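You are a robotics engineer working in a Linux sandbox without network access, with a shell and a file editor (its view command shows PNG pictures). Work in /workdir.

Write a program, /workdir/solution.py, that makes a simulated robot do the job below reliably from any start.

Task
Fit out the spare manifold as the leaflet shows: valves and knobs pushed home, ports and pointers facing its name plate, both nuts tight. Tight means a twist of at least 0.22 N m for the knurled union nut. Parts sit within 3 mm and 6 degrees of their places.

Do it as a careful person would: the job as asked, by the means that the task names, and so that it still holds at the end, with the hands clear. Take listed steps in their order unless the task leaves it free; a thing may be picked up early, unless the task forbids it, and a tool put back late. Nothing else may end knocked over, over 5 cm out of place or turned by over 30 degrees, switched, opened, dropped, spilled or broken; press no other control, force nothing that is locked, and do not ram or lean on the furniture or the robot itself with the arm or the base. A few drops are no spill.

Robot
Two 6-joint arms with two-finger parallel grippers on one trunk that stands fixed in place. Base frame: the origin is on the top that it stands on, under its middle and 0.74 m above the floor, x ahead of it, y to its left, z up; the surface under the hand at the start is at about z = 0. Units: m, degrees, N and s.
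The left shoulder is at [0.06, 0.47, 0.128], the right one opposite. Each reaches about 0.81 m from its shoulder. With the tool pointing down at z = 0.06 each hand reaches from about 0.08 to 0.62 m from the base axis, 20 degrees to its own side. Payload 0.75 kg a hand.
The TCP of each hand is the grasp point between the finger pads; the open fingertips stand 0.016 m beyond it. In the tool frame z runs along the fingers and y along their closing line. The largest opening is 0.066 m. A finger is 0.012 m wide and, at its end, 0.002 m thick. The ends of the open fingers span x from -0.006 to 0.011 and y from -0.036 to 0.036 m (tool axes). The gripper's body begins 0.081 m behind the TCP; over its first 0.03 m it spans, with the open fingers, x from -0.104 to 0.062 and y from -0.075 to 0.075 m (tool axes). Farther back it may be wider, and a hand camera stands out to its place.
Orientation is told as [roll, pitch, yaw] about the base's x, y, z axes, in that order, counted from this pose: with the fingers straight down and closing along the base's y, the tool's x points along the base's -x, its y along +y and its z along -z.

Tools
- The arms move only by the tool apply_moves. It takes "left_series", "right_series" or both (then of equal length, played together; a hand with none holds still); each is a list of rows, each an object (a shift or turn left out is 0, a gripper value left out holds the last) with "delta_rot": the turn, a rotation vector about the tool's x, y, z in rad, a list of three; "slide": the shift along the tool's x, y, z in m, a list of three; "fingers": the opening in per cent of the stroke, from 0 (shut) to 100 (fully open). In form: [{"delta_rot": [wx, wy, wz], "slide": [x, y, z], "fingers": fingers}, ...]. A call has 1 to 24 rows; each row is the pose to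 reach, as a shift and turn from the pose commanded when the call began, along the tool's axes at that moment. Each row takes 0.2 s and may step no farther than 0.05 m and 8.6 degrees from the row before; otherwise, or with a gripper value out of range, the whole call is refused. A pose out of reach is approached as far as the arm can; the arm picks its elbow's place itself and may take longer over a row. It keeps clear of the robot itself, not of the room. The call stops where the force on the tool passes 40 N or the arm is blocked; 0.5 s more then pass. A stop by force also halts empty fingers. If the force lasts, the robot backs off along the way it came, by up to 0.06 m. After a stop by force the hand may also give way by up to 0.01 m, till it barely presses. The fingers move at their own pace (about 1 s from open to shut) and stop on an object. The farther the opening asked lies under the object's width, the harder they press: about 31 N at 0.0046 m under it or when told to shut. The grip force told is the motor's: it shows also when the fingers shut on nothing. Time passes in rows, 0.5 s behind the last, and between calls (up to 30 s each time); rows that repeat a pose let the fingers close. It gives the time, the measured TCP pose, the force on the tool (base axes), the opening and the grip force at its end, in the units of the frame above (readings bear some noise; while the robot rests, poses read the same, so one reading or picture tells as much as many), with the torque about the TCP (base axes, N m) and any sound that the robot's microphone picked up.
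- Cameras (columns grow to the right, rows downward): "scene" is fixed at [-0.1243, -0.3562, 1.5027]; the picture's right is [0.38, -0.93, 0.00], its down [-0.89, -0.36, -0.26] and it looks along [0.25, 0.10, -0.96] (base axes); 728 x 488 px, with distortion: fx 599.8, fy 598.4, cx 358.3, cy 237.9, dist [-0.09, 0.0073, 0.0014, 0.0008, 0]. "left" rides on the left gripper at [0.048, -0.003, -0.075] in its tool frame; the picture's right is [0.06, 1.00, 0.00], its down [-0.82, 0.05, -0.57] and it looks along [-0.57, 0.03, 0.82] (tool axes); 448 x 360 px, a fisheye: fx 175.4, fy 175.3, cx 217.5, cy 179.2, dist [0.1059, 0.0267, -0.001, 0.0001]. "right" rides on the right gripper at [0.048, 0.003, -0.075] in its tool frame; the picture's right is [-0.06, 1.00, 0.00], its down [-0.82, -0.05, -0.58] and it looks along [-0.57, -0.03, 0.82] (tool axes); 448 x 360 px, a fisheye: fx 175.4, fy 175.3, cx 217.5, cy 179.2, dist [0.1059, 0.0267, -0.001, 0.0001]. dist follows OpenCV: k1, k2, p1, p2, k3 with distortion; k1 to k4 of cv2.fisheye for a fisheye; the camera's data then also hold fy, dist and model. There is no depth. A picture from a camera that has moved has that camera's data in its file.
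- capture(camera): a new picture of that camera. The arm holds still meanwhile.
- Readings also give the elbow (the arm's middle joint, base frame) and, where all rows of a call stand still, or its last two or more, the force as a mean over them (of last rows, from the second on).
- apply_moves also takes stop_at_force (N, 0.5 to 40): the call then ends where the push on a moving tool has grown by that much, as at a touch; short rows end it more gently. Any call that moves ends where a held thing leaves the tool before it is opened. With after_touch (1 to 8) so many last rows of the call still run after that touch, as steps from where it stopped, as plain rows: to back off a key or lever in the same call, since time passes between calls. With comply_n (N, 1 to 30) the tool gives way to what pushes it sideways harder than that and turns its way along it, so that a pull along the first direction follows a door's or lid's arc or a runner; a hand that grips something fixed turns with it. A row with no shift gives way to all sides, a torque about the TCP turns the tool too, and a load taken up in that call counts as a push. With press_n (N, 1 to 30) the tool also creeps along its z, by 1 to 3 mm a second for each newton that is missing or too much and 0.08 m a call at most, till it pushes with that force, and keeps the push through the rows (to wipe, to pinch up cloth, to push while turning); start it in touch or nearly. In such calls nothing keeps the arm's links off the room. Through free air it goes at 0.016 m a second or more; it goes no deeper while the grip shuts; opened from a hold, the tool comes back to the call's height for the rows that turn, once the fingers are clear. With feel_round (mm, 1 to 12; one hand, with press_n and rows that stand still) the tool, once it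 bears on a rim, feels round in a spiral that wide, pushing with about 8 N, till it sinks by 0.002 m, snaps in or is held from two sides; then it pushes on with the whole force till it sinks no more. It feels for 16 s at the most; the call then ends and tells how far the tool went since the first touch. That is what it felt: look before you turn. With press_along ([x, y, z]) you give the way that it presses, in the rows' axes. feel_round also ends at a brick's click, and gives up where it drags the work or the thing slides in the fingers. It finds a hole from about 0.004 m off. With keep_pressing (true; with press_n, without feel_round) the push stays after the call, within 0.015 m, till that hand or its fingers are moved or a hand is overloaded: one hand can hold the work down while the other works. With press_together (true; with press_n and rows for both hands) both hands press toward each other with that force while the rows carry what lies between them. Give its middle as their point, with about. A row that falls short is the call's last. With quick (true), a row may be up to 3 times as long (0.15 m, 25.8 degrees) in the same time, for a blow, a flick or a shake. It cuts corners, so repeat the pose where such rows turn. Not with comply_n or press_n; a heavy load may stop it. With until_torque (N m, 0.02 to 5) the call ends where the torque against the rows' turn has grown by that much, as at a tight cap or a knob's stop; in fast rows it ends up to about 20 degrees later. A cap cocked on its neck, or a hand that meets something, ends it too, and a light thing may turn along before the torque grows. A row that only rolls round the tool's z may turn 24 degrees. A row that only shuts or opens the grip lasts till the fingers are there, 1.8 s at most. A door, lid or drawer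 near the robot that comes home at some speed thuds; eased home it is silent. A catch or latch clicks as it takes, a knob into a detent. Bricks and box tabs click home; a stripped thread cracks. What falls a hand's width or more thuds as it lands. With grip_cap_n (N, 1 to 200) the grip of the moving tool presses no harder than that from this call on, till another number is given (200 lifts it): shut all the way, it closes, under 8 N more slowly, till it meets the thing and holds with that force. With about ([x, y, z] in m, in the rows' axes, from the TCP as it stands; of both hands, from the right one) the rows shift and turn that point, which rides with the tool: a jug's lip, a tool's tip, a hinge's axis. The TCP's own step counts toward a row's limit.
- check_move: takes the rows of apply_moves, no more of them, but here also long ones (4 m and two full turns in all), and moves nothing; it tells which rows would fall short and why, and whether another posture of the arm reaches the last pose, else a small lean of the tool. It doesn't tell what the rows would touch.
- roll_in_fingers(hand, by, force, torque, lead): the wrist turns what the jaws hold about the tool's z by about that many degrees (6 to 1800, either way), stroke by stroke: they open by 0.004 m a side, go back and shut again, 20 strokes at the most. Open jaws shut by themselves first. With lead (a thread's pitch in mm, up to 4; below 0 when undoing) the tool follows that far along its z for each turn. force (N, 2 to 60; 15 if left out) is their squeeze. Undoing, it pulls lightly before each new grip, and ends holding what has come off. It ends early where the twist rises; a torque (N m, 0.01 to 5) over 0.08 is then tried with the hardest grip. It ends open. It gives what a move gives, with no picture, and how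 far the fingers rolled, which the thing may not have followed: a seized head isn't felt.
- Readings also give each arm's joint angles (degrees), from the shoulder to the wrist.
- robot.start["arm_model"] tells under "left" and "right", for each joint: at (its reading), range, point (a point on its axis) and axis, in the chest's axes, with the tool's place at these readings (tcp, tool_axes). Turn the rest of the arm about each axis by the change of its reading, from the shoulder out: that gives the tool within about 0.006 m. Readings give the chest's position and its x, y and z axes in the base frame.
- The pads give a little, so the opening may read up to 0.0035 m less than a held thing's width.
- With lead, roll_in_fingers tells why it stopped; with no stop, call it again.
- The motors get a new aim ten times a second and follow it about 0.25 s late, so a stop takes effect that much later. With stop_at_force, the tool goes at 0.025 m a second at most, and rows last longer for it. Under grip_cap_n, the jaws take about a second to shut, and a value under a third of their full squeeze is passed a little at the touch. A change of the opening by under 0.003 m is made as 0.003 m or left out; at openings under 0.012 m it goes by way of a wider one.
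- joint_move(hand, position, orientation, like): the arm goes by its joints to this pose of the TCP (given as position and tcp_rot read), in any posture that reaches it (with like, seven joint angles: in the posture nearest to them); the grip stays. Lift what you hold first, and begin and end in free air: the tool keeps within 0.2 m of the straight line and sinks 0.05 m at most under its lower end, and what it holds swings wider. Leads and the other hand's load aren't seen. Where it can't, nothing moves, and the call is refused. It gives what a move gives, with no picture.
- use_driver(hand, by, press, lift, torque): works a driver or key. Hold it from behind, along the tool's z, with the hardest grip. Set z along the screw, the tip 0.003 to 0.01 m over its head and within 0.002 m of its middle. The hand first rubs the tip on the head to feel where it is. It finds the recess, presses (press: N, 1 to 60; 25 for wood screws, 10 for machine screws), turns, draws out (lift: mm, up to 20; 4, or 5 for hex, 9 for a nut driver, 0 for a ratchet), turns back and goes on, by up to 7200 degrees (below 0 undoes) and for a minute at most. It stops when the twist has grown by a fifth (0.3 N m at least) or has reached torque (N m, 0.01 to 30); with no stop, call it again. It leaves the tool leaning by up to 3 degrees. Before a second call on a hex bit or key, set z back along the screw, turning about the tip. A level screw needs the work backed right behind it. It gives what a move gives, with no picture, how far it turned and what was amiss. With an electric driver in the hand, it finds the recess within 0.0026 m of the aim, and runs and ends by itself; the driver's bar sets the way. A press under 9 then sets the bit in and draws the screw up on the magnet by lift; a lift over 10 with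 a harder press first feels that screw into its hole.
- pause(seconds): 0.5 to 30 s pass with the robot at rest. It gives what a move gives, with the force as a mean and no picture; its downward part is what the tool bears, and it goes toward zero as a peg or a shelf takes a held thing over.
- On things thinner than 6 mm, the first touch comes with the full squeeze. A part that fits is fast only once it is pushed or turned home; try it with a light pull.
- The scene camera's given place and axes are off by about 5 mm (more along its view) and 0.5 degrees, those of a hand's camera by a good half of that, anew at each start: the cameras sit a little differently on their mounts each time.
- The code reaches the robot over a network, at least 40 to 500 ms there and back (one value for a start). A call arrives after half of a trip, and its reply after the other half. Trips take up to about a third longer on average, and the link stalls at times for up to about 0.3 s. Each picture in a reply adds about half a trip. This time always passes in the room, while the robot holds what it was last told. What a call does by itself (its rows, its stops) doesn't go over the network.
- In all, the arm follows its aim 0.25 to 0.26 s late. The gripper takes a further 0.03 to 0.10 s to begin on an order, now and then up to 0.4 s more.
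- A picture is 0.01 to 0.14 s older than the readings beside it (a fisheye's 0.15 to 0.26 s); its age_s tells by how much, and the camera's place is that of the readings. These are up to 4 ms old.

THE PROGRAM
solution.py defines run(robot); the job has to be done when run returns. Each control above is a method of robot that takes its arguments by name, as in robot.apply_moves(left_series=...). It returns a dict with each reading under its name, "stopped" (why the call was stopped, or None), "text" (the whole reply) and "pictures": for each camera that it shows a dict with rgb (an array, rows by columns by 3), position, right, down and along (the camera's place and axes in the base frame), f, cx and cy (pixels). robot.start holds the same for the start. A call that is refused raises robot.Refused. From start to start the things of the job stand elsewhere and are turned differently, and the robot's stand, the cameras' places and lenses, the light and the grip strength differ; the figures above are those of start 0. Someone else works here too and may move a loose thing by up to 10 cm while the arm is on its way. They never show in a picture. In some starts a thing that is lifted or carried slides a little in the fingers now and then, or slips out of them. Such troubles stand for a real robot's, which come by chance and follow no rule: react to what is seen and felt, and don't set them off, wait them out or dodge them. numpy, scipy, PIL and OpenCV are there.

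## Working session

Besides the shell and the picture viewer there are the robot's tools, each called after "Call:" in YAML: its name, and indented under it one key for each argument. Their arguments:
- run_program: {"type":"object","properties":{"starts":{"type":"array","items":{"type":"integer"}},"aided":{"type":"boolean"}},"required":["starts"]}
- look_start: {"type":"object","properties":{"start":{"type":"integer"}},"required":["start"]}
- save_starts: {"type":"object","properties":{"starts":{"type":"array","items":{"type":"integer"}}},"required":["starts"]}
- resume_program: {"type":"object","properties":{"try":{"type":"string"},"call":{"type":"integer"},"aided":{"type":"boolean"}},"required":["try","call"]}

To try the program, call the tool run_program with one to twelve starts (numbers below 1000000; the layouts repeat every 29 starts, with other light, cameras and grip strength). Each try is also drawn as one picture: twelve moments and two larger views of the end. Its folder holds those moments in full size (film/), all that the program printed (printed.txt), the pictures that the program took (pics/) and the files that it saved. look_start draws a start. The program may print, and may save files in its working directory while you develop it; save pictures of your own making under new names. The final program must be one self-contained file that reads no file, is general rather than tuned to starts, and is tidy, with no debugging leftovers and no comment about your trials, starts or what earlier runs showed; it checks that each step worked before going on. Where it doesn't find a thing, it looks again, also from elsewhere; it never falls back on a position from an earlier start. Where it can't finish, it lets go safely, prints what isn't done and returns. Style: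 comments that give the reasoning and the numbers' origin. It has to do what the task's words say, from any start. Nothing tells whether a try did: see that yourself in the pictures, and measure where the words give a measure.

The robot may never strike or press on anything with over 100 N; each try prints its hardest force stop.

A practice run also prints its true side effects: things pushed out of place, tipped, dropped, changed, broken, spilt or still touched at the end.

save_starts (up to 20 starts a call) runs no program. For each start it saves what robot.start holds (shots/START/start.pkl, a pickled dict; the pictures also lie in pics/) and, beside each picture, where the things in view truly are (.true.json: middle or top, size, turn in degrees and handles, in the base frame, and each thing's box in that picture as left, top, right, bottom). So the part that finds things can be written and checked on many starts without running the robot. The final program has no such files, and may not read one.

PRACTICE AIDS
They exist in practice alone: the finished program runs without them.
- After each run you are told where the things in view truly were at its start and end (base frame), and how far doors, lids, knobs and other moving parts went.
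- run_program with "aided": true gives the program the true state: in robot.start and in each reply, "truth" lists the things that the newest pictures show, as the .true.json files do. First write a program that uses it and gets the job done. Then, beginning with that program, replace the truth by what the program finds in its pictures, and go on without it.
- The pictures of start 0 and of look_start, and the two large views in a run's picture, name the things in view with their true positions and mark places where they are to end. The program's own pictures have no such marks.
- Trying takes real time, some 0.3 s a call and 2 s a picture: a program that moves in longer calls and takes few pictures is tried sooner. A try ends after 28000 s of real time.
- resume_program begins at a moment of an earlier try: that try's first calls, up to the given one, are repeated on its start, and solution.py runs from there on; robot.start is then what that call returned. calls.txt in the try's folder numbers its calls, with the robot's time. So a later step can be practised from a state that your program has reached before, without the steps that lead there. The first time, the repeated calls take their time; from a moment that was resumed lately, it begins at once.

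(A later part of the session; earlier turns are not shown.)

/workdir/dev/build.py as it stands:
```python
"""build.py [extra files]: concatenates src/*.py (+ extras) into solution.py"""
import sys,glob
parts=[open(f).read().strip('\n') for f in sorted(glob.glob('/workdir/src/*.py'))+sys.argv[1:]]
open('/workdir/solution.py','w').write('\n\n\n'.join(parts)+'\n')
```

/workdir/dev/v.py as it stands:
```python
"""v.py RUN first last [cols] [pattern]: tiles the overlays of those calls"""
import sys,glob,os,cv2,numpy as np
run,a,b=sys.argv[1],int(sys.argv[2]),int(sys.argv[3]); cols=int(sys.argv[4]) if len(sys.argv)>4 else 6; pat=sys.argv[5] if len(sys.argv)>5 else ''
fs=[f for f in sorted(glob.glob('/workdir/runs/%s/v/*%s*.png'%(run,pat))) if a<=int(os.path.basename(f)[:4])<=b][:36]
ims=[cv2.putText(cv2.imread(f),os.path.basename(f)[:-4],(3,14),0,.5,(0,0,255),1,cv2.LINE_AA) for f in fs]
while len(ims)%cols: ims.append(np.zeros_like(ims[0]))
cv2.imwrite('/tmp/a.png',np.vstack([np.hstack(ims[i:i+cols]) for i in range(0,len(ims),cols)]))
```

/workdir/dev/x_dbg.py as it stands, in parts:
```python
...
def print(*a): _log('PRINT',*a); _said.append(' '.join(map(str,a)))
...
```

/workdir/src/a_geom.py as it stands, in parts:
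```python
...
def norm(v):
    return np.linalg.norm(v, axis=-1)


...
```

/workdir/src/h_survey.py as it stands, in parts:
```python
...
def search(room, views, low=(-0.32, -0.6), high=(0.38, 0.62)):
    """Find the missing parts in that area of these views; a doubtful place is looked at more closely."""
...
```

```bash
cd /workdir; cat > dev/t56.py <<'E'
"""later sights that changed the in-hand pose: error before / after"""
import glob,re,sys,numpy as np
for f in sorted(glob.glob('runs/0[23]*/dbg.txt')):
    if f<'runs/'+sys.argv[1] or '035_start165' in f: continue
    n=0;prev=None
    for l in open(f):
        if m:=re.search(r'take \w+ \w+\[.*lean (\d+)',l): n=0; lean=m[1]; sunk=0
        if 'sunk' in l or 'press' in l: sunk=1
        m=re.search(r'held w([\d.]+) vs plan \[(.*?)\] vs last \[(.*?)\] (\w+)\[(.*?)\] tilt(\d+).* s([\d.]+)\(e([\d.]+).*err\[(.*?)\] tt(\d+)',l)
        if m:
            n+=1; d=np.array(m[3].split(),float); e=np.array(m[9].split(),float)
            if n>1 and abs(d).max()>.3: print(f.split('/')[1].replace('_start','/'),l.split()[0],m[4],'lean',lean,'look',n,'sunk' if sunk else '    ','d %.1f mm %.0f deg'%(np.linalg.norm(d[:3]),np.linalg.norm(d[3:])),'s',m[7],'tilt',m[6],'true',m[10],'err %.1f (was %.1f)'%(np.linalg.norm(e),prev))
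            prev=np.linalg.norm(e)
E
python dev/t56.py 028 | sort -k3,3 -s; python dev/v.py 036_start308 439 472 6 held
```

```text
029/118 725 knob lean 60 look 2      d 0.4 mm 1 deg s 1.53 tilt 1 true 1 err 1.1 (was 1.2)
029/118 729 knob lean 60 look 3      d 0.9 mm 2 deg s 1.62 tilt 2 true 1 err 0.7 (was 1.1)
029/121 800 knob lean 75 look 2      d 2.1 mm 3 deg s 2.15 tilt 2 true 3 err 0.3 (was 1.7)
029/123 797 knob lean 90 look 2      d 1.9 mm 1 deg s 2.05 tilt 91 true 90 err 1.0 (was 2.2)
029/125 587 knob lean 75 look 3      d 1.9 mm 2 deg s 1.53 tilt 0 true 1 err 0.3 (was 2.2)
029/125 681 knob lean 135 look 2      d 1.0 mm 3 deg s 2.11 tilt 88 true 91 err 0.6 (was 3.0)
029/125 703 knob lean 75 look 3      d 1.2 mm 2 deg s 1.71 tilt 2 true 0 err 0.4 (was 1.3)
030/128 590 knob lean 90 look 2      d 1.0 mm 8 deg s 1.78 tilt 0 true 1 err 1.6 (was 2.0)
030/128 663 knob lean 75 look 3      d 1.1 mm 2 deg s 1.57 tilt 2 true 1 err 1.8 (was 0.9)
030/128 775 knob lean 75 look 2      d 0.4 mm 4 deg s 1.58 tilt 4 true 1 err 0.6 (was 0.9)
030/128 779 knob lean 75 look 3      d 0.6 mm 2 deg s 1.66 tilt 1 true 4 err 2.1 (was 0.6)
030/133 611 knob lean 75 look 3      d 0.9 mm 6 deg s 1.76 tilt 0 true 0 err 1.6 (was 0.7)
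030/137 700 knob lean 75 look 2      d 0.9 mm 1 deg s 1.54 tilt 2 true 2 err 0.5 (was 1.1)
030/137 806 knob lean 90 look 2      d 1.5 mm 1 deg s 2.01 tilt 90 true 90 err 0.4 (was 1.2)
030/137 825 knob lean 90 look 2      d 0.2 mm 1 deg s 1.93 tilt 0 true 0 err 1.3 (was 0.7)
030/144 805 knob lean 150 look 2      d 0.6 mm 2 deg s 1.83 tilt 92 true 90 err 0.6 (was 1.4)
035/160 844 knob lean 75 look 2      d 0.9 mm 3 deg s 1.74 tilt 2 true 2 err 0.9 (was 1.7)
035/164 691 knob lean 90 look 2      d 2.1 mm 1 deg s 2.13 tilt 1 true 0 err 1.7 (was 2.3)
035/166 613 knob lean 75 look 2      d 0.5 mm 1 deg s 1.52 tilt 1 true 0 err 1.2 (was 1.3)
035/167 538 knob lean 90 look 2      d 2.5 mm 2 deg s 1.98 tilt 1 true 1 err 0.7 (was 1.8)
035/168 736 knob lean 75 look 2      d 3.7 mm 13 deg s 1.25 tilt 9 true 1 err 3.7 (was 2.5)
035/168 739 knob lean 75 look 3      d 1.0 mm 1 deg s 1.12 tilt 1 true 9 err 4.0 (was 3.7)
035/168 746 knob lean 75 look 4 sunk d 1.1 mm 34 deg s 1.07 tilt 7 true 11 err 3.3 (was 4.0)
035/168 758 knob lean 75 look 7 sunk d 3.3 mm 2 deg s 0.95 tilt 3 true 4 err 6.4 (was 3.7)
035/168 816 knob lean 75 look 20 sunk d 4.4 mm 4 deg s 1.43 tilt 94 true 93 err 1.9 (was 6.0)
036/309 1014 knob lean 0 look 2      d 0.5 mm 2 deg s 2.20 tilt 0 true 2 err 0.4 (was 1.1)
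036/310 75 knob lean 90 look 2      d 0.9 mm 8 deg s 1.91 tilt 89 true 89 err 1.6 (was 1.7)
028/112 202 nipple lean 0 look 2      d 1.7 mm 2 deg s 0.82 tilt 2 true 1 err 2.5 (was 2.0)
029/117 167 nipple lean 0 look 2      d 3.2 mm 2 deg s 0.84 tilt 2 true 1 err 3.0 (was 2.5)
029/123 128 nipple lean 0 look 2      d 1.3 mm 3 deg s 0.84 tilt 2 true 1 err 2.3 (was 1.6)
030/127 141 nipple lean 0 look 2      d 1.4 mm 1 deg s 0.91 tilt 1 true 1 err 1.4 (was 1.4)
030/144 139 nipple lean 0 look 2      d 3.0 mm 2 deg s 0.82 tilt 2 true 2 err 2.2 (was 2.0)
035/160 203 nipple lean 90 look 3      d 0.2 mm 1 deg s 1.12 tilt 1 true 0 err 1.2 (was 1.9)
035/163 111 nipple lean 15 look 2      d 1.6 mm 2 deg s 1.08 tilt 2 true 2 err 1.6 (was 2.1)
036/308 165 nipple lean 0 look 2      d 1.4 mm 1 deg s 0.85 tilt 1 true 1 err 2.7 (was 2.7)
036/308 189 nipple lean 0 look 2      d 2.6 mm 3 deg s 0.79 tilt 3 true 2 err 5.4 (was 2.7)
036/309 213 nipple lean 0 look 2      d 2.5 mm 2 deg s 0.81 tilt 2 true 1 err 1.5 (was 1.6)
030/128 278 nut lean 0 look 3      d 0.5 mm 2 deg s 1.12 tilt 2 true 1 err 1.6 (was 1.3)
030/133 269 nut lean 0 look 2      d 2.7 mm 1 deg s 1.24 tilt 1 true 2 err 1.2 (was 2.0)
036/309 304 nut lean 0 look 2      d 2.2 mm 2 deg s 1.23 tilt 2 true 1 err 3.1 (was 1.1)
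036/309 452 nut lean 0 look 5      d 0.4 mm 2 deg s 1.26 tilt 1 true 0 err 2.2 (was 2.1)
036/309 455 nut lean 0 look 6      d 1.9 mm 1 deg s 1.20 tilt 1 true 0 err 2.3 (was 2.2)
036/312 579 nut lean 0 look 8 sunk d 10.9 mm 2 deg s 1.25 tilt 2 true 3 err 2.1 (was 1.4)
036/312 596 nut lean 0 look 10 sunk d 0.6 mm 2 deg s 1.17 tilt 2 true 1 err 2.1 (was 1.6)
036/312 613 nut lean 0 look 12 sunk d 0.3 mm 3 deg s 1.24 tilt 3 true 1 err 1.1 (was 2.2)
036/312 627 nut lean 0 look 14 sunk d 1.2 mm 1 deg s 1.19 tilt 1 true 2 err 1.2 (was 1.1)
036/312 643 nut lean 0 look 16 sunk d 2.7 mm 11 deg s 1.53 tilt 12 true 14 err 0.5 (was 0.9)
036/313 948 nut lean 0 look 3      d 0.6 mm 0 deg s 1.21 tilt 0 true 1 err 2.0 (was 2.5)
028/113 286 plug lean 0 look 2      d 0.8 mm 1 deg s 1.35 tilt 1 true 1 err 0.4 (was 1.9)
028/113 289 plug lean 0 look 3      d 0.6 mm 2 deg s 1.19 tilt 2 true 1 err 0.3 (was 0.4)
029/118 146 plug lean 0 look 3      d 0.4 mm 3 deg s 0.94 tilt 3 true 1 err 0.7 (was 0.8)
029/125 144 plug lean 0 look 2      d 1.5 mm 4 deg s 0.91 tilt 4 true 2 err 2.2 (was 0.6)
029/125 148 plug lean 0 look 3      d 1.8 mm 9 deg s 0.78 tilt 9 true 3 err 2.4 (was 2.2)
029/125 154 plug lean 0 look 4 sunk d 2.5 mm 3 deg s 0.78 tilt 3 true 7 err 1.5 (was 2.4)
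029/125 156 plug lean 0 look 5 sunk d 0.8 mm 4 deg s 1.21 tilt 4 true 6 err 1.7 (was 1.5)
029/141 159 plug lean 0 look 3      d 5.1 mm 10 deg s 0.90 tilt 10 true 1 err 5.5 (was 0.5)
030/128 141 plug lean 0 look 3      d 1.5 mm 5 deg s 1.00 tilt 5 true 1 err 1.2 (was 1.1)
035/160 225 plug lean 45 look 2      d 0.3 mm 2 deg s 1.37 tilt 2 true 2 err 0.9 (was 0.9)
035/167 147 plug lean 0 look 3      d 0.5 mm 3 deg s 1.06 tilt 3 true 2 err 0.9 (was 0.9)
035/168 200 plug lean 45 look 2      d 2.5 mm 1 deg s 1.23 tilt 1 true 1 err 0.7 (was 1.8)
036/308 445 plug lean 0 look 3      d 1.8 mm 6 deg s 0.72 tilt 6 true 1 err 1.7 (was 1.0)
036/308 472 plug lean 0 look 3      d 1.7 mm 5 deg s 0.99 tilt 5 true 1 err 2.2 (was 1.1)
036/310 272 plug lean 0 look 3      d 2.5 mm 9 deg s 1.12 tilt 9 true 1 err 2.2 (was 0.7)
036/310 515 plug lean 0 look 3      d 1.5 mm 4 deg s 0.95 tilt 4 true 1 err 2.1 (was 1.2)
036/311 832 plug lean 45 look 3      d 1.6 mm 1 deg s 1.17 tilt 1 true 0 err 1.3 (was 1.0)
036/311 854 plug lean 0 look 3      d 4.9 mm 10 deg s 1.14 tilt 10 true 1 err 4.3 (was 0.6)
036/312 469 plug lean 0 look 3      d 1.0 mm 5 deg s 1.00 tilt 5 true 1 err 1.5 (was 0.6)
036/312 475 plug lean 0 look 4 sunk d 1.2 mm 1 deg s 1.12 tilt 2 true 1 err 0.3 (was 1.5)
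036/312 478 plug lean 0 look 5 sunk d 2.9 mm 8 deg s 1.12 tilt 8 true 2 err 2.3 (was 0.3)
028/113 243 ring lean 0 look 3      d 7.8 mm 1 deg s 1.08 tilt 1 true 179 err 8.7 (was 1.3)
028/113 249 ring lean 0 look 4 sunk d 5.6 mm 2 deg s 1.42 tilt 2 true 174 err 2.6 (was 8.7)
028/113 265 ring lean 0 look 8 sunk d 2.8 mm 7 deg s 1.50 tilt 7 true 175 err 1.4 (was 3.2)
029/125 96 ring lean 15 look 3      d 2.1 mm 0 deg s 1.58 tilt 0 true 3 err 2.1 (was 1.2)
036/308 114 ring lean 0 look 2      d 3.9 mm 1 deg s 1.28 tilt 1 true 2 err 2.1 (was 4.2)
036/310 122 ring lean 45 look 2      d 2.5 mm 1 deg s 1.41 tilt 2 true 1 err 1.1 (was 0.9)
036/310 147 ring lean 0 look 3      d 1.3 mm 2 deg s 1.16 tilt 1 true 0 err 8.3 (was 7.1)
036/310 152 ring lean 0 look 4      d 9.7 mm 28 deg s 1.65 tilt 30 true 31 err 0.5 (was 8.3)
036/311 236 ring lean 15 look 19 sunk d 1.6 mm 1 deg s 1.46 tilt 15 true 15 err 1.2 (was 1.7)
036/311 258 ring lean 0 look 3      d 1.7 mm 0 deg s 1.61 tilt 1 true 0 err 0.9 (was 1.9)
036/311 294 ring lean 0 look 10 sunk d 2.1 mm 1 deg s 1.61 tilt 1 true 1 err 1.5 (was 0.6)
036/311 314 ring lean 0 look 14 sunk d 1.5 mm 1 deg s 1.43 tilt 1 true 2 err 1.2 (was 0.6)
036/311 494 ring lean 0 look 4 sunk d 1.8 mm 2 deg s 1.44 tilt 2 true 1 err 0.9 (was 0.6)
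036/311 505 ring lean 0 look 6 sunk d 2.3 mm 3 deg s 1.52 tilt 3 true 2 err 2.3 (was 0.6)
036/311 529 ring lean 0 look 11 sunk d 3.2 mm 1 deg s 1.55 tilt 1 true 1 err 1.3 (was 2.0)
036/311 602 ring lean 0 look 5 sunk d 1.2 mm 1 deg s 1.33 tilt 1 true 0 err 1.4 (was 1.1)
036/311 620 ring lean 0 look 8 sunk d 0.7 mm 2 deg s 1.35 tilt 2 true 2 err 1.6 (was 1.6)
036/311 631 ring lean 0 look 10 sunk d 3.6 mm 1 deg s 1.28 tilt 1 true 2 err 1.8 (was 2.0)
036/311 646 ring lean 0 look 13 sunk d 1.6 mm 0 deg s 1.57 tilt 0 true 1 err 1.0 (was 1.7)
036/311 707 ring lean 0 look 5 sunk d 1.0 mm 1 deg s 1.45 tilt 2 true 1 err 1.9 (was 0.9)
036/311 728 ring lean 0 look 9 sunk d 3.2 mm 0 deg s 1.29 tilt 1 true 1 err 1.7 (was 1.9)
036/311 745 ring lean 0 look 12 sunk d 0.8 mm 1 deg s 1.36 tilt 1 true 2 err 1.3 (was 1.2)
036/311 756 ring lean 0 look 14 sunk d 3.5 mm 3 deg s 1.05 tilt 3 true 2 err 4.7 (was 1.3)
036/311 766 ring lean 0 look 16 sunk d 1.0 mm 5 deg s 1.01 tilt 5 true 6 err 4.4 (was 4.3)
036/311 775 ring lean 0 look 18 sunk d 1.8 mm 1 deg s 1.36 tilt 2 true 2 err 1.8 (was 3.6)
036/312 137 ring lean 0 look 2      d 2.7 mm 3 deg s 1.07 tilt 3 true 1 err 2.9 (was 4.7)
036/313 112 ring lean 0 look 5 sunk d 4.4 mm 4 deg s 1.14 tilt 3 true 1 err 5.0 (was 0.9)
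036/313 118 ring lean 0 look 6 sunk d 5.8 mm 2 deg s 1.40 tilt 2 true 2 err 1.2 (was 5.0)
036/313 152 ring lean 0 look 13 sunk d 5.8 mm 1 deg s 1.17 tilt 1 true 1 err 3.9 (was 2.2)
036/313 158 ring lean 0 look 14 sunk d 1.2 mm 1 deg s 1.23 tilt 1 true 2 err 2.8 (was 3.9)
036/313 162 ring lean 0 look 15 sunk d 3.2 mm 0 deg s 1.44 tilt 1 true 1 err 0.5 (was 2.8)
036/313 168 ring lean 0 look 16 sunk d 3.9 mm 0 deg s 1.12 tilt 1 true 2 err 3.8 (was 0.5)
036/313 177 ring lean 0 look 18 sunk d 3.7 mm 2 deg s 1.14 tilt 2 true 2 err 6.0 (was 3.6)
036/313 180 ring lean 0 look 19 sunk d 4.9 mm 2 deg s 1.35 tilt 2 true 3 err 1.0 (was 6.0)
036/313 203 ring lean 0 look 3      d 8.1 mm 2 deg s 1.15 tilt 2 true 1 err 8.6 (was 1.6)
036/313 210 ring lean 0 look 4 sunk d 8.1 mm 2 deg s 1.14 tilt 2 true 2 err 0.8 (was 8.6)
036/313 282 ring lean 0 look 19 sunk d 1.0 mm 4 deg s 1.32 tilt 4 true 1 err 1.6 (was 1.7)
036/313 434 ring lean 0 look 2      d 1.6 mm 3 deg s 1.27 tilt 3 true 1 err 1.2 (was 1.2)
036/313 438 ring lean 0 look 3      d 2.7 mm 0 deg s 1.42 tilt 1 true 1 err 1.8 (was 1.2)
036/313 448 ring lean 0 look 5 sunk d 2.4 mm 1 deg s 1.53 tilt 1 true 1 err 1.0 (was 1.8)
036/313 498 ring lean 0 look 15 sunk d 2.4 mm 1 deg s 1.45 tilt 1 true 1 err 1.5 (was 1.6)
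036/313 504 ring lean 0 look 16 sunk d 2.4 mm 1 deg s 1.43 tilt 1 true 3 err 1.6 (was 1.5)
036/313 516 ring lean 0 look 19 sunk d 2.6 mm 0 deg s 1.59 tilt 0 true 2 err 1.5 (was 2.5)
036/313 706 ring lean 0 look 16 sunk d 1.3 mm 2 deg s 1.46 tilt 2 true 4 err 1.8 (was 0.6)
036/313 715 ring lean 0 look 18 sunk d 3.4 mm 1 deg s 1.31 tilt 1 true 2 err 2.1 (was 1.3)
029/117 411 valve lean 75 look 3      d 1.2 mm 2 deg s 1.08 tilt 2 true 1 err 1.0 (was 0.6)
029/117 568 valve lean 75 look 2      d 3.0 mm 7 deg s 1.25 tilt 5 true 2 err 1.8 (was 0.5)
029/117 578 valve lean 75 look 4 sunk d 0.9 mm 8 deg s 1.34 tilt 7 true 6 err 0.8 (was 1.7)
029/118 406 valve lean 60 look 2      d 1.0 mm 2 deg s 0.95 tilt 2 true 1 err 0.6 (was 0.5)
029/118 449 valve lean 60 look 2      d 0.8 mm 1 deg s 1.02 tilt 1 true 1 err 1.4 (was 0.9)
029/118 453 valve lean 60 look 3      d 0.6 mm 1 deg s 1.05 tilt 1 true 2 err 1.2 (was 1.4)
029/121 495 valve lean 60 look 2      d 0.6 mm 1 deg s 1.15 tilt 0 true 1 err 0.6 (was 0.9)
029/121 547 valve lean 75 look 2      d 0.7 mm 1 deg s 1.04 tilt 1 true 1 err 1.2 (was 1.2)
029/121 551 valve lean 75 look 3      d 0.7 mm 1 deg s 1.24 tilt 1 true 3 err 1.6 (was 1.2)
029/123 384 valve lean 60 look 2      d 4.6 mm 2 deg s 0.79 tilt 1 true 0 err 5.0 (was 1.0)
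029/123 395 valve lean 60 look 4 sunk d 4.0 mm 3 deg s 1.17 tilt 4 true 3 err 0.9 (was 4.6)
029/123 399 valve lean 60 look 5 sunk d 1.6 mm 1 deg s 0.89 tilt 1 true 1 err 1.7 (was 0.9)
029/123 590 valve lean 60 look 2      d 1.4 mm 2 deg s 1.17 tilt 2 true 5 err 1.5 (was 1.1)
029/123 594 valve lean 60 look 3      d 0.8 mm 2 deg s 1.27 tilt 1 true 2 err 0.4 (was 1.5)
029/124 490 valve lean 75 look 3      d 0.3 mm 2 deg s 1.56 tilt 1 true 0 err 1.5 (was 1.7)
029/124 543 valve lean 75 look 2      d 0.6 mm 4 deg s 1.10 tilt 1 true 3 err 2.4 (was 1.3)
029/124 547 valve lean 75 look 3      d 0.6 mm 2 deg s 1.24 tilt 2 true 4 err 1.8 (was 2.4)
029/125 369 valve lean 60 look 2      d 0.7 mm 1 deg s 1.34 tilt 0 true 0 err 1.4 (was 1.6)
029/125 372 valve lean 60 look 3      d 0.5 mm 1 deg s 1.40 tilt 1 true 1 err 0.3 (was 1.4)
029/125 533 valve lean 45 look 2      d 0.6 mm 0 deg s 0.80 tilt 0 true 0 err 0.5 (was 0.6)
029/141 393 valve lean 60 look 2      d 1.8 mm 3 deg s 0.99 tilt 3 true 1 err 1.6 (was 1.9)
029/141 396 valve lean 60 look 3      d 2.0 mm 3 deg s 1.03 tilt 3 true 2 err 0.9 (was 1.6)
029/141 487 valve lean 75 look 3      d 1.3 mm 1 deg s 1.09 tilt 0 true 0 err 1.2 (was 1.0)
030/126 449 valve lean 60 look 2      d 1.8 mm 1 deg s 1.23 tilt 1 true 0 err 2.1 (was 1.4)
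030/127 489 valve lean 90 look 3      d 3.4 mm 3 deg s 1.09 tilt 3 true 2 err 1.7 (was 0.8)
030/127 541 valve lean 60 look 2      d 0.8 mm 1 deg s 1.19 tilt 1 true 0 err 1.1 (was 1.5)
030/127 544 valve lean 60 look 3      d 0.5 mm 1 deg s 1.24 tilt 1 true 1 err 0.3 (was 1.1)
030/129 349 valve lean 75 look 2      d 0.1 mm 4 deg s 1.44 tilt 4 true 4 err 1.1 (was 0.9)
030/129 408 valve lean 75 look 2      d 1.1 mm 1 deg s 1.16 tilt 2 true 1 err 1.4 (was 1.0)
030/129 466 valve lean 75 look 2      d 0.7 mm 2 deg s 1.55 tilt 2 true 2 err 1.1 (was 1.9)
030/129 520 valve lean 60 look 2      d 0.3 mm 2 deg s 1.09 tilt 2 true 3 err 1.6 (was 2.4)
030/129 524 valve lean 60 look 3      d 0.6 mm 1 deg s 1.14 tilt 1 true 2 err 0.8 (was 1.6)
030/133 364 valve lean 60 look 3      d 1.7 mm 1 deg s 1.01 tilt 1 true 0 err 1.7 (was 0.6)
030/133 406 valve lean 75 look 2      d 1.5 mm 2 deg s 1.28 tilt 3 true 1 err 1.0 (was 1.1)
030/133 457 valve lean 60 look 2      d 0.2 mm 4 deg s 1.39 tilt 4 true 5 err 0.4 (was 0.8)
030/137 595 valve lean 60 look 2      d 1.6 mm 5 deg s 0.97 tilt 1 true 2 err 0.9 (was 1.3)
030/144 383 valve lean 75 look 2      d 0.9 mm 1 deg s 1.37 tilt 2 true 0 err 0.9 (was 0.4)
035/160 650 valve lean 60 look 2      d 0.6 mm 1 deg s 1.31 tilt 0 true 1 err 0.9 (was 0.7)
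035/160 654 valve lean 60 look 3      d 0.5 mm 1 deg s 1.42 tilt 1 true 2 err 0.5 (was 0.9)
035/160 723 valve lean 75 look 4 sunk d 0.2 mm 2 deg s 1.47 tilt 2 true 2 err 0.5 (was 0.7)
035/160 734 valve lean 75 look 6 sunk d 0.1 mm 2 deg s 1.42 tilt 3 true 2 err 0.6 (was 0.6)
035/160 797 valve lean 45 look 2      d 0.5 mm 1 deg s 1.02 tilt 0 true 1 err 0.9 (was 1.0)
035/160 801 valve lean 45 look 3      d 0.5 mm 1 deg s 1.03 tilt 1 true 1 err 0.5 (was 0.9)
035/164 435 valve lean 75 look 2      d 4.1 mm 6 deg s 0.93 tilt 5 true 1 err 3.0 (was 1.3)
035/164 551 valve lean 75 look 2      d 2.2 mm 4 deg s 1.17 tilt 4 true 1 err 0.8 (was 1.2)
035/164 561 valve lean 75 look 4 sunk d 1.0 mm 0 deg s 1.42 tilt 0 true 3 err 1.2 (was 1.2)
035/164 580 valve lean 75 look 8 sunk d 0.8 mm 5 deg s 1.37 tilt 5 true 3 err 0.8 (was 0.9)
035/164 633 valve lean 60 look 2      d 1.4 mm 3 deg s 1.03 tilt 2 true 1 err 0.7 (was 1.0)
035/166 396 valve lean 90 look 2      d 4.4 mm 3 deg s 1.20 tilt 4 true 1 err 2.3 (was 0.7)
035/166 400 valve lean 90 look 3      d 2.2 mm 3 deg s 1.34 tilt 1 true 3 err 0.5 (was 2.3)
035/166 509 valve lean 60 look 2      d 0.5 mm 0 deg s 1.11 tilt 0 true 1 err 0.6 (was 0.9)
035/167 343 valve lean 0 look 2      d 1.9 mm 4 deg s 1.30 tilt 4 true 2 err 1.4 (was 0.5)
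035/167 347 valve lean 0 look 3      d 0.8 mm 2 deg s 1.59 tilt 2 true 7 err 0.6 (was 1.4)
035/168 570 valve lean 60 look 3      d 0.4 mm 1 deg s 1.06 tilt 1 true 1 err 0.5 (was 0.2)
035/168 672 valve lean 60 look 2      d 1.6 mm 4 deg s 1.28 tilt 2 true 2 err 2.5 (was 3.8)
035/168 682 valve lean 60 look 4 sunk d 0.9 mm 4 deg s 1.29 tilt 2 true 2 err 2.3 (was 2.5)
036/311 995 valve lean 45 look 2      d 0.4 mm 2 deg s 1.26 tilt 3 true 3 err 1.2 (was 1.0)
036/312 821 valve lean 0 look 2      d 1.9 mm 1 deg s 1.22 tilt 1 true 0 err 2.1 (was 1.1)
```

View /tmp/a.png

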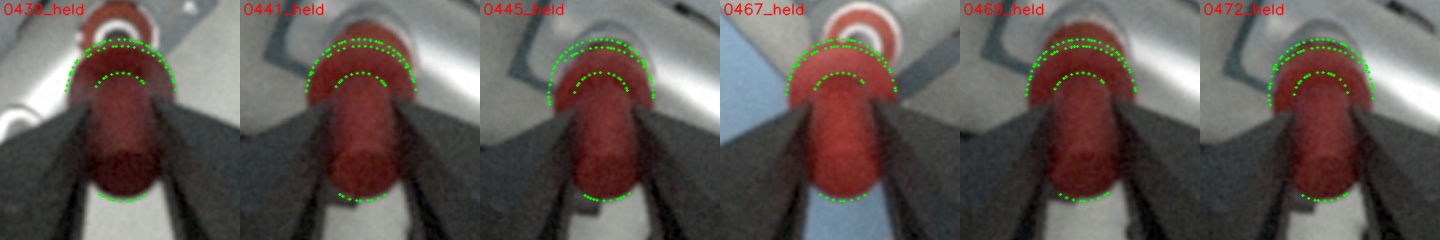

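```bash
cd /workdir; md5sum solution.py old/final_v1.py; wc -l src/*.py; ls dev | head -100; cat dev/mk.sh; cat dev/sub.py
```

```text
d14129699670c8ae5d0a4ed515692463  solution.py
d14129699670c8ae5d0a4ed515692463  old/final_v1.py
   139 src/a_geom.py
   240 src/b_shape.py
    63 src/c_parts.py
   242 src/d_view.py
   332 src/e_arm.py
   137 src/f_room.py
   289 src/g_find.py
   153 src/h_survey.py
   148 src/i_plan.py
   211 src/j_hand.py
   332 src/k_job.py
    27 src/l_run.py
  2313 total
ba.py
ba_finger.py
ba_man.py
ba_part.py
base.py
both.sh
build.py
calls.py
cam.py
d.sh
harvest.py
kerr.py
kerr2.py
kin.py
lag.py
lastlook.py
lib.py
man.pkl
mk.sh
mkcache.py
mont.py
ortho.py
pic.py
poses.pkl
press.py
rp.py
shots.py
snap.py
sub.py
summ.py
t1.py
t2.py
t20.py
t21.py
t22.py
t23.py
t24.py
t25.py
t26.py
t27.py
t3.py
t30.py
t31.py
t32.py
t33.py
t34.py
t35.py
t36.py
t37.py
t38.py
t39.py
t4.py
t40.py
t41.py
t42.py
t43.py
t44.py
t45.py
t46.py
t47.py
t48.py
t49.py
t5.py
t50.py
t51.py
t52.py
t53.py
t54.py
t55.py
t56.py
t6.py
t7.py
t8.py
tr.sh
tri.py
v.py
x1.py
x2.py
x3.py
x4.py
x5.py
x6.py
x7.py
x8.py
x9.py
x_dbg.py
x_exp.py
x_fault.py
x_fault2.py
x_lean.py
x_log.py
x_only.py
x_probe.py
#!/bin/bash
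cd /workdir && python dev/build.py dev/x_dbg.py && sed -i 's/troubles=7; until=2300/troubles=14; until=2800/' solution.py && python -c "import ast;ast.parse(open('solution.py').read())"
import os; os.chdir('/workdir')
def sub(p,a,b):
    import glob
    if '/' not in p: p=glob.glob('src/'+p+'_*.py')[0]
    s=open(p).read(); assert s.count(a)>=1,(p,a); open(p,'w').write(s.replace(a,b))
def between(p,a,z,b):
    """replace from a up to (not including) z"""
    import glob
    if '/' not in p: p=glob.glob('src/'+p+'_*.py')[0]
    s=open(p).read(); i=s.index(a); j=s.index(z,i+1) if z else len(s); open(p,'w').write(s[:i]+b+s[j:])
```

```bash
cd /workdir; cat src/k_*.py
```

```text
# ---------------------------------------------------------------------------------------------
# The job: the leaflet's steps, each checked before the next.
# ---------------------------------------------------------------------------------------------

# Heights of a part's origin over the bench in mm: at its first touch; where it has gone in far enough (a valve
# or knob may bind before it is down); where it is let go; where it then rests; and when it is fast.
HEIGHTS = {'ring': (96, 97.8, 94.5, 92, 92), 'nipple': (98, 97.3, 94, 94, 94), 'plug': (98, 97.3, 94, 94, 94),
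           'nut': (134, 90.3, 87, 87, 80.7), 'valve': (88.3, 78.5, 73.5, 74.1, 65.8), 'knob': (164.6, 156, 151.5, 152.2, 143.9)}
TOPS = {'valve': VALVE_LENGTH * MM, 'knob': HEAD_HEIGHT * MM}
ASKEW, ASIDE = 3.5 * DEG, 2 * MM               # the 6 degrees and 3 mm allowed, less what the pictures may be off by
SIDES = (0, 180, 15, -15, 165, -165)           # degrees; hands that close across a valve's port or a knob's pointer
PITCH, STROKE = 2 * MM, 300 * DEG              # the nuts' thread; how far the wrist turns in one grip
ELBOW_ROOM = Thing('room', Shape().bulk((-85, -230, 0), (85, 230, 50)), np.eye(4))     # no part is cleared away to here
TIGHT = 0.36                                   # N m: the 0.22 asked, and up to 0.14 that the wrist's friction adds to the reading


class Seat:
    """A place on the manifold, and how far the work there has got."""

    def __init__(self, kind, y, name, under=None):
        self.kind, self.y, self.name, self.under = kind, y * MM, name, under
        self.entry, self.enough, self.release, self.loose, self.home = np.array(HEIGHTS[kind]) * MM
        self.part, self.pushed, self.done, self.tries = None, False, False, 0
        self.beside = np.zeros(2)              # how far off the seat's axis the part was last seen

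    def pose_at(self, z, turned=0.0):
        """Ports and pointers face the name plate, at -x."""
        return shift(0, self.y, z) @ yaw(np.pi + turned)

    def turned(self):
        return 0.0 if is_round(self.kind) else wrap(heading(self.part.pose[:3, 0]) - np.pi)

    def leans(self):
        """A valve has some play on its spigot, which shows at its knob."""
        return self.kind == 'knob' and norm(self.beside) > ASIDE

    def goals(self, things):
        """The part may be set on at any turn from which it can be turned home past its neighbours."""
        poses, costs, free = self.pose_at(self.release, TURNS), np.zeros(len(TURNS)), slice(None)
        if not is_round(self.kind):
            beside = [thing for thing in things if thing.kind == self.kind and abs(thing.pose[1, 3] - self.y) > 0.02]
            touch = TURNS[gaps(placed(poses, SHAPES[self.kind].skin[:, :3]), beside).min(1) < 3 * MM]
            free = (TURNS > touch[touch < 0].max(initial=-9)) & (TURNS < touch[touch > 0].min(initial=9))
            costs = 0.1 * abs(TURNS) + 0.5 * (TURNS != 0)
        return Goals(poses[free], costs[free], self.entry - self.release, self.enough - self.release)


def make_seats():
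    """In the leaflet's order; left and right as seen from the name plate's side."""
    rings = [Seat('ring', PORT_Y, 'left centring ring'), Seat('ring', -PORT_Y, 'right centring ring')]
    ends = [Seat('nipple', PORT_Y, 'hose nipple', rings[0]), Seat('plug', -PORT_Y, 'blanking plug', rings[1])]
    nuts = [Seat('nut', PORT_Y, 'left union nut', ends[0]), Seat('nut', -PORT_Y, 'right union nut', ends[1])]
    valves = [Seat('valve', y, f'valve {n + 1}') for n, y in enumerate(SPIGOT_YS)]
    knobs = [Seat('knob', y, f'knob {n + 1}', valves[n]) for n, y in enumerate(SPIGOT_YS)]
    return rings + ends + nuts + valves + knobs


def examine(room, seat, height, hemmed_in=False):
    """See from two sides that the seat's part stands on its axis, at that height or its last one; gives its true height.
    Little shows of a part that a nut hems in, and it can't be far off the axis."""
    part, others = seat.part, room.things(seat.part)
    guesses = [part.at(seat.pose_at(z, seat.turned())) for z in (height, part.pose[2, 3])]
    # A nipple or plug stands 4 mm lower if the ring under it is missing.
    lowest = seat.home - (2 if seat.loose == seat.home else 3) * MM
    highest = seat.loose + 2.5 * MM if is_round(seat.kind) else seat.enough + 1.5 * MM
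    farthest, steepest = (7 * MM, 14 * DEG) if hemmed_in else ((5 if seat.pushed else 2.5) * MM, 7 * DEG)
    at_hand = norm(room.working.tool[:3, 3] - part.middle) < 0.15
    views = [room.look(room.working)] if at_hand else close_views(room, part.middle, 0.15, 1)
    for _ in range(2):
        view = room.look_at(part.middle, 0.15, unlike=views, slant=50 * DEG)
        views += [view] if view else []
        seen = max((refit(views, guess, others, (2, 2, 4), (3, 3, 10), (10, 6, 3, 2)) for guess in guesses), key=sureness)
        if sureness(seen) < 0.9:
            seen = max([seen, *shaken(views, seen, others)], key=lambda fitted: fitted.quality * (1 + 0.15 * (fitted is seen)))
        seat.beside, tilt = seen.pose[:2, 3] - (0, seat.y), angle_between(seen.pose[:3, 2], EZ)
        if norm(seat.beside) < farthest and tilt < steepest and lowest < seen.pose[2, 3] < highest and sureness(seen) > 0.6:
            part.pose = seat.pose_at(seen.pose[2, 3], heading(seen.pose[:3, 0]) - np.pi)
            return seen.pose[2, 3]
    if seat.pushed:                            # it has snapped on and can't have gone: the sight was poor
        part.pose, seat.beside = guesses[0].pose, np.zeros(2)
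        return height
    seat.part, seat.done = None, False
    if seat.under and (sureness(seen) < 0.6 or seen.pose[2, 3] < lowest):
        seat.under.done = False                # the part under it may have gone too, and is looked at again
    if sureness(seen) < 0.6:
        lose(room, part)
    part.pose, part.troubles = seen.pose, part.troubles + 1
    raise Trouble(f'the {seat.name} does not sit right')


def set_on(room, seat, part):
    """The part should now stand loosely on the seat; for a ring, nipple or plug that is all."""
    if seat.kind == 'nut':                     # what it is to clamp must still be there
        examine(room, seat.under, seat.under.home, hemmed_in=True)
    seat.part = part
    examine(room, seat, seat.loose)
    seat.done = seat.loose == seat.home


def move(room, part, planner):
    """Look at a loose part, take it and set it down as the planner says; gives the goals that it went to."""
    views = inspect(room, part)
    part.troubles += 1                         # till it has worked
    things = room.things(part)
    plan = planner(holds_of(room, part, things), things)
    if np.isinf(plan.cost):
        raise Trouble(f'no hand can take the {part.kind} and set it down')
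    take(room, plan.arm, part, plan.grasp, views)
    put(room, plan.arm, plan.goals)
    part.troubles -= 1
    return plan.goals


def bring(room, seat, loose):
    """Take the handiest of the loose parts to the seat, or a stage nearer to it."""
    def cost(part):
        things = room.things(part)
        holds = holds_of(room, part, things)
        # Parts are taken from the seat's own side first, which leaves the others to the seats still to come.
        return min(direct_plan(room, holds, goals, things).cost, taking_cost(holds) + 8) - 3 * np.sign(seat.y) * part.middle[1] + part.troubles

    goals = seat.goals(room.things())
    part = min(loose, key=cost) if len(loose) > 1 else loose[0]
    if move(room, part, lambda holds, things: plan_for(room, seat.kind, holds, goals, things)) is goals:
        set_on(room, seat, part)


def from_above(room, seat, height, opening, turns, sides=SIDES, aside=0.0):
    """Bring a hand over the seat, on one of these sides of the part, so that it can follow the part through these turns.
    Gives the arm and the tool's pose with its fingertips at that height and its z on the seat's axis, or aside of it."""
    grasps = grasp_table(yaw(np.array(sides) * DEG) @ pitch(np.pi) @ shift(-aside, 0, -TIP_Z * MM), opening - NARROW)
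    poses, things = seat.pose_at(height, np.array(turns)), room.things(seat.part)
    costs = np.array([hold_costs(arm, poses, grasps, things).max(0) + 0.2 * (arm is not room.working) for arm in room.arms])
    if np.isinf(costs.min()):
        raise Trouble(f'no hand reaches the {seat.name} from above')
    which, side = np.unravel_index((costs + 0.02 * np.arange(len(sides))).argmin(), costs.shape)
    arm, tool = room.arms[which], poses[0] @ grasps['pose'][side]
    room.travel(arm, arm.solve(tool @ shift(z=-BACK)), opening, rest=1)
    room.look(arm)
    return arm, tool


def turn_home(room, seat, sides=SIDES):
    """Turn a valve or knob by its top till it faces the name plate."""
    height, opening = seat.part.pose[2, 3], BANDS[seat.kind][0][1] * MM + WIDE
    arm, tool = from_above(room, seat, height + TOPS[seat.kind] - 14 * MM, opening, np.linspace(seat.turned(), 0, 19), sides)
    close_in(arm, tool, 0.022)
    arm.grip(0)
    arm.line(arm.tool @ yaw(seat.turned()), rest=1, until_torque=0.3)
    let_go(arm, opening)
    seat.part.pose = seat.pose_at(height)
    examine(room, seat, height)


def set_upright(room, seat):
    """Fingers that close along the lean bring a knob back onto its axis; they must keep 45 degrees off its pointer."""
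    side = max((0, 45, -45), key=lambda side: abs(np.sin(heading(seat.beside) - side * DEG)))
    turn_home(room, seat, (side, side + 180))


def push_home(room, seat):
    """Push with the fingertips, since a grip slides at about the force that is needed. On a valve they stand on either side of its bore."""
    top = seat.part.pose[2, 3] + TOPS[seat.kind]
    arm, tool = from_above(room, seat, top, 0.02 if seat.kind == 'valve' else 0.0, [0.0], aside=PAD_X * MM)
    arm.settle(tool @ shift(z=-5 * MM), 1.2 * MM, 3)
    arm.line(tool)
    for force in (12, 18, 23, 27):
        stopped = arm.send([arm.aim] * 9, press_n=force)
        snapped = 'snap' in str(room.link.readings.get('heard'))
        if stopped or snapped:
            break
    # The command has crept up to 45 mm below the tool, by an amount that isn't told.
    arm.send([arm.aim @ shift(z=-back) for back in np.arange(1, 7) * 0.016])
    seat.pushed = snapped
    seat.pushed = examine(room, seat, seat.home) < seat.home + (4 if snapped else 2) * MM
    if not seat.pushed:
        raise Trouble(f'the {seat.name} did not go home')


def run_down(arm, tool, turn):
    """One stroke of the wrist with the nut in the grip; tells whether it met a rising twist."""
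    for angle in np.linspace(0, STROKE, 5)[1:]:
        goal = tool @ yaw(angle) @ shift(z=PITCH * angle / (2 * np.pi))
        if arm.line(goal, turn=turn, until_torque=0.2) or arm.reading('ft_torque')[2] > 0.3:
            return True
    return False


def tighten(arm, tool):
    """A seated nut's twist rises by 0.04 N m a degree, so it is turned in small steps; gives the largest twist."""
    twists = []
    for angle in np.arange(3, 28, 3) * DEG:
        stopped = arm.line(tool @ yaw(angle), rest=1)
        twists.append(arm.reading('ft_torque')[2])
        if stopped or twists[-1] > TIGHT + 0.08:
            break
    return max(twists)


def screw_down(room, seat):
    """Turn the nut with the wrist, stroke by stroke, till it is tight."""
    opening = BANDS['nut'][0][1] * MM + 12 * MM
    arm, tool = from_above(room, seat, seat.loose + 5 * MM, opening, [0.0], TURNS / DEG)
    tool = tool @ yaw(-STROKE / 2 - arm.solve(tool)[5])
    if arm.room_at(arm.solve(tool @ yaw(np.linspace(0, STROKE, 21))), opening, room.things(seat.part)).min() < MM:
        raise Trouble(f'the hand has no room to turn the {seat.name}')
    room.travel(arm, arm.solve(tool @ shift(z=-BACK)), rest=1)
    room.look(arm)
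    close_in(arm, tool, 0.028)
    seated, twist = False, 0.0
    for stroke in range(9):
        arm.grip(0)
        if seated:
            seated, twist = False, tighten(arm, tool)
        else:
            # It seats after about three turns. The stop comes 0.25 s late, so from then on the wrist goes slowly.
            seated = run_down(arm, tool, (7.5 if stroke < 2 else 4) * DEG)
        if twist > TIGHT:
            break
        arm.grip(opening)
        arm.swing_to(arm.solve(tool))
        arm.settle(tool, 1.2 * MM, 3)
    let_go(arm, opening)
    height = examine(room, seat, seat.home)
    seat.done = twist > TIGHT and height < seat.home + 3 * MM
    if not seat.done:
        raise Trouble(f'the {seat.name} is not tight: {twist:.2f} N m')


def fasten(room, seat):
    """The next step for a part that stands at its seat."""
    if seat.loose == seat.home:
        set_on(room, seat, seat.part)
    elif seat.kind == 'nut':
        screw_down(room, seat)
    elif abs(seat.turned()) > ASKEW:
        turn_home(room, seat)
    elif not seat.pushed:
        push_home(room, seat)
    elif seat.leans():
        set_upright(room, seat)
    else:
        seat.done = True


def check_again(room, seats):
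    """The work on its neighbours may have turned or tilted a valve or knob; its seat is then open again."""
    for seat in seats:
        if seat.pushed:
            examine(room, seat, seat.home)
            seat.done = abs(seat.turned()) <= ASKEW and not seat.leans()


def put_aside(room, arm, seat):
    """After a trouble, put down what the hand still holds, so that it can be taken anew."""
    measure_load(room, arm)
    holds, things = [(arm, present_grasp(arm))], room.things()
    plan = staging_plan(room, arm.load.kind, holds, seat.goals(things), things)
    if np.isinf(plan.cost):
        raise Trouble(f'there is no place to put the {arm.load.kind} down')
    put(room, arm, plan.goals)


def find_fallen(room, seat):
    """A part that has slipped out lies near where that happened, unless it fell onto its seat."""
    part, room.fallen = room.fallen, None
    if part.kind == seat.kind and norm(part.pose[:2, 3] - (0, seat.y)) < 0.015:
        room.parts.append(part)
        set_on(room, seat, part)
    else:
        search_near(room, part.middle)


def in_the_way(room, loose, fitted):
    """A loose valve or knob that the hands could hardly take once the fitted ones stand on the manifold, or None.
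    It must then have eight good grasps, since a millimetre of doubt may rule out the best few."""
    for part in loose:
        near = norm(np.maximum(abs(part.middle[:2]) - (0, PORT_Y), 0)) < 0.13
        if near and not is_round(part.kind) and not part.looked_after:
            part.looked_after = True
            now, later = (taking_cost(holds_of(room, part, room.things(part) + more), 7) for more in ([], fitted))
            if later >= max(5, now + 1.5):
                return part
    return None


def covering(seat, loose):
    """A loose part of another kind that stands over the seat, or None; a nut has to come off first."""
    over = [part for part in loose if part.kind != seat.kind and norm(part.middle - (0, seat.y, seat.home + 0.01)) < 0.03]
    return max(over, key=lambda part: part.kind == 'nut', default=None)


def clear_away(room, part):
    move(room, part, lambda holds, things: direct_plan(room, holds, free_places(room, part.kind, things + [ELBOW_ROOM]), things))


def advance(room, seat, seats):
    """Do what the seat needs next, from what is known now."""
    loose = [part for part in room.parts if not any(part is s.part for s in seats)]
    fitted = [Thing(s.kind, SHAPES[s.kind], s.pose_at(s.home)) for s in seats]
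    mine = [part for part in loose if part.kind == seat.kind]
    if holding := [arm for arm in room.arms if arm.load]:
        put_aside(room, holding[0], seat)
    elif room.fallen:
        find_fallen(room, seat)
    elif missing(room) and room.searches < (3 if mine or seat.part else 5):
        search_again(room)
    elif part := covering(seat, loose):
        clear_away(room, part)
    elif seat.part:
        fasten(room, seat)
    elif part := in_the_way(room, loose, fitted):
        clear_away(room, part)
    elif mine:
        bring(room, seat, mine)


def attempt(room, name, step, *arguments):
    """Do a step and tell whether it worked; what went wrong is printed."""
    try:
        step(room, *arguments)
    except (Trouble, room.link.robot.Refused) as trouble:
        print(f'{name}: {trouble}')
        return False
    return True


def work(room, seats):
    """Always work at the first seat that is still open; each gets a limited number of tries."""
    while seat := next((s for s in seats if not s.done and s.tries < 16 and (s.under is None or s.under.done)), None):
        seat.tries += 1
        attempt(room, seat.name, advance, seat, seats)
```

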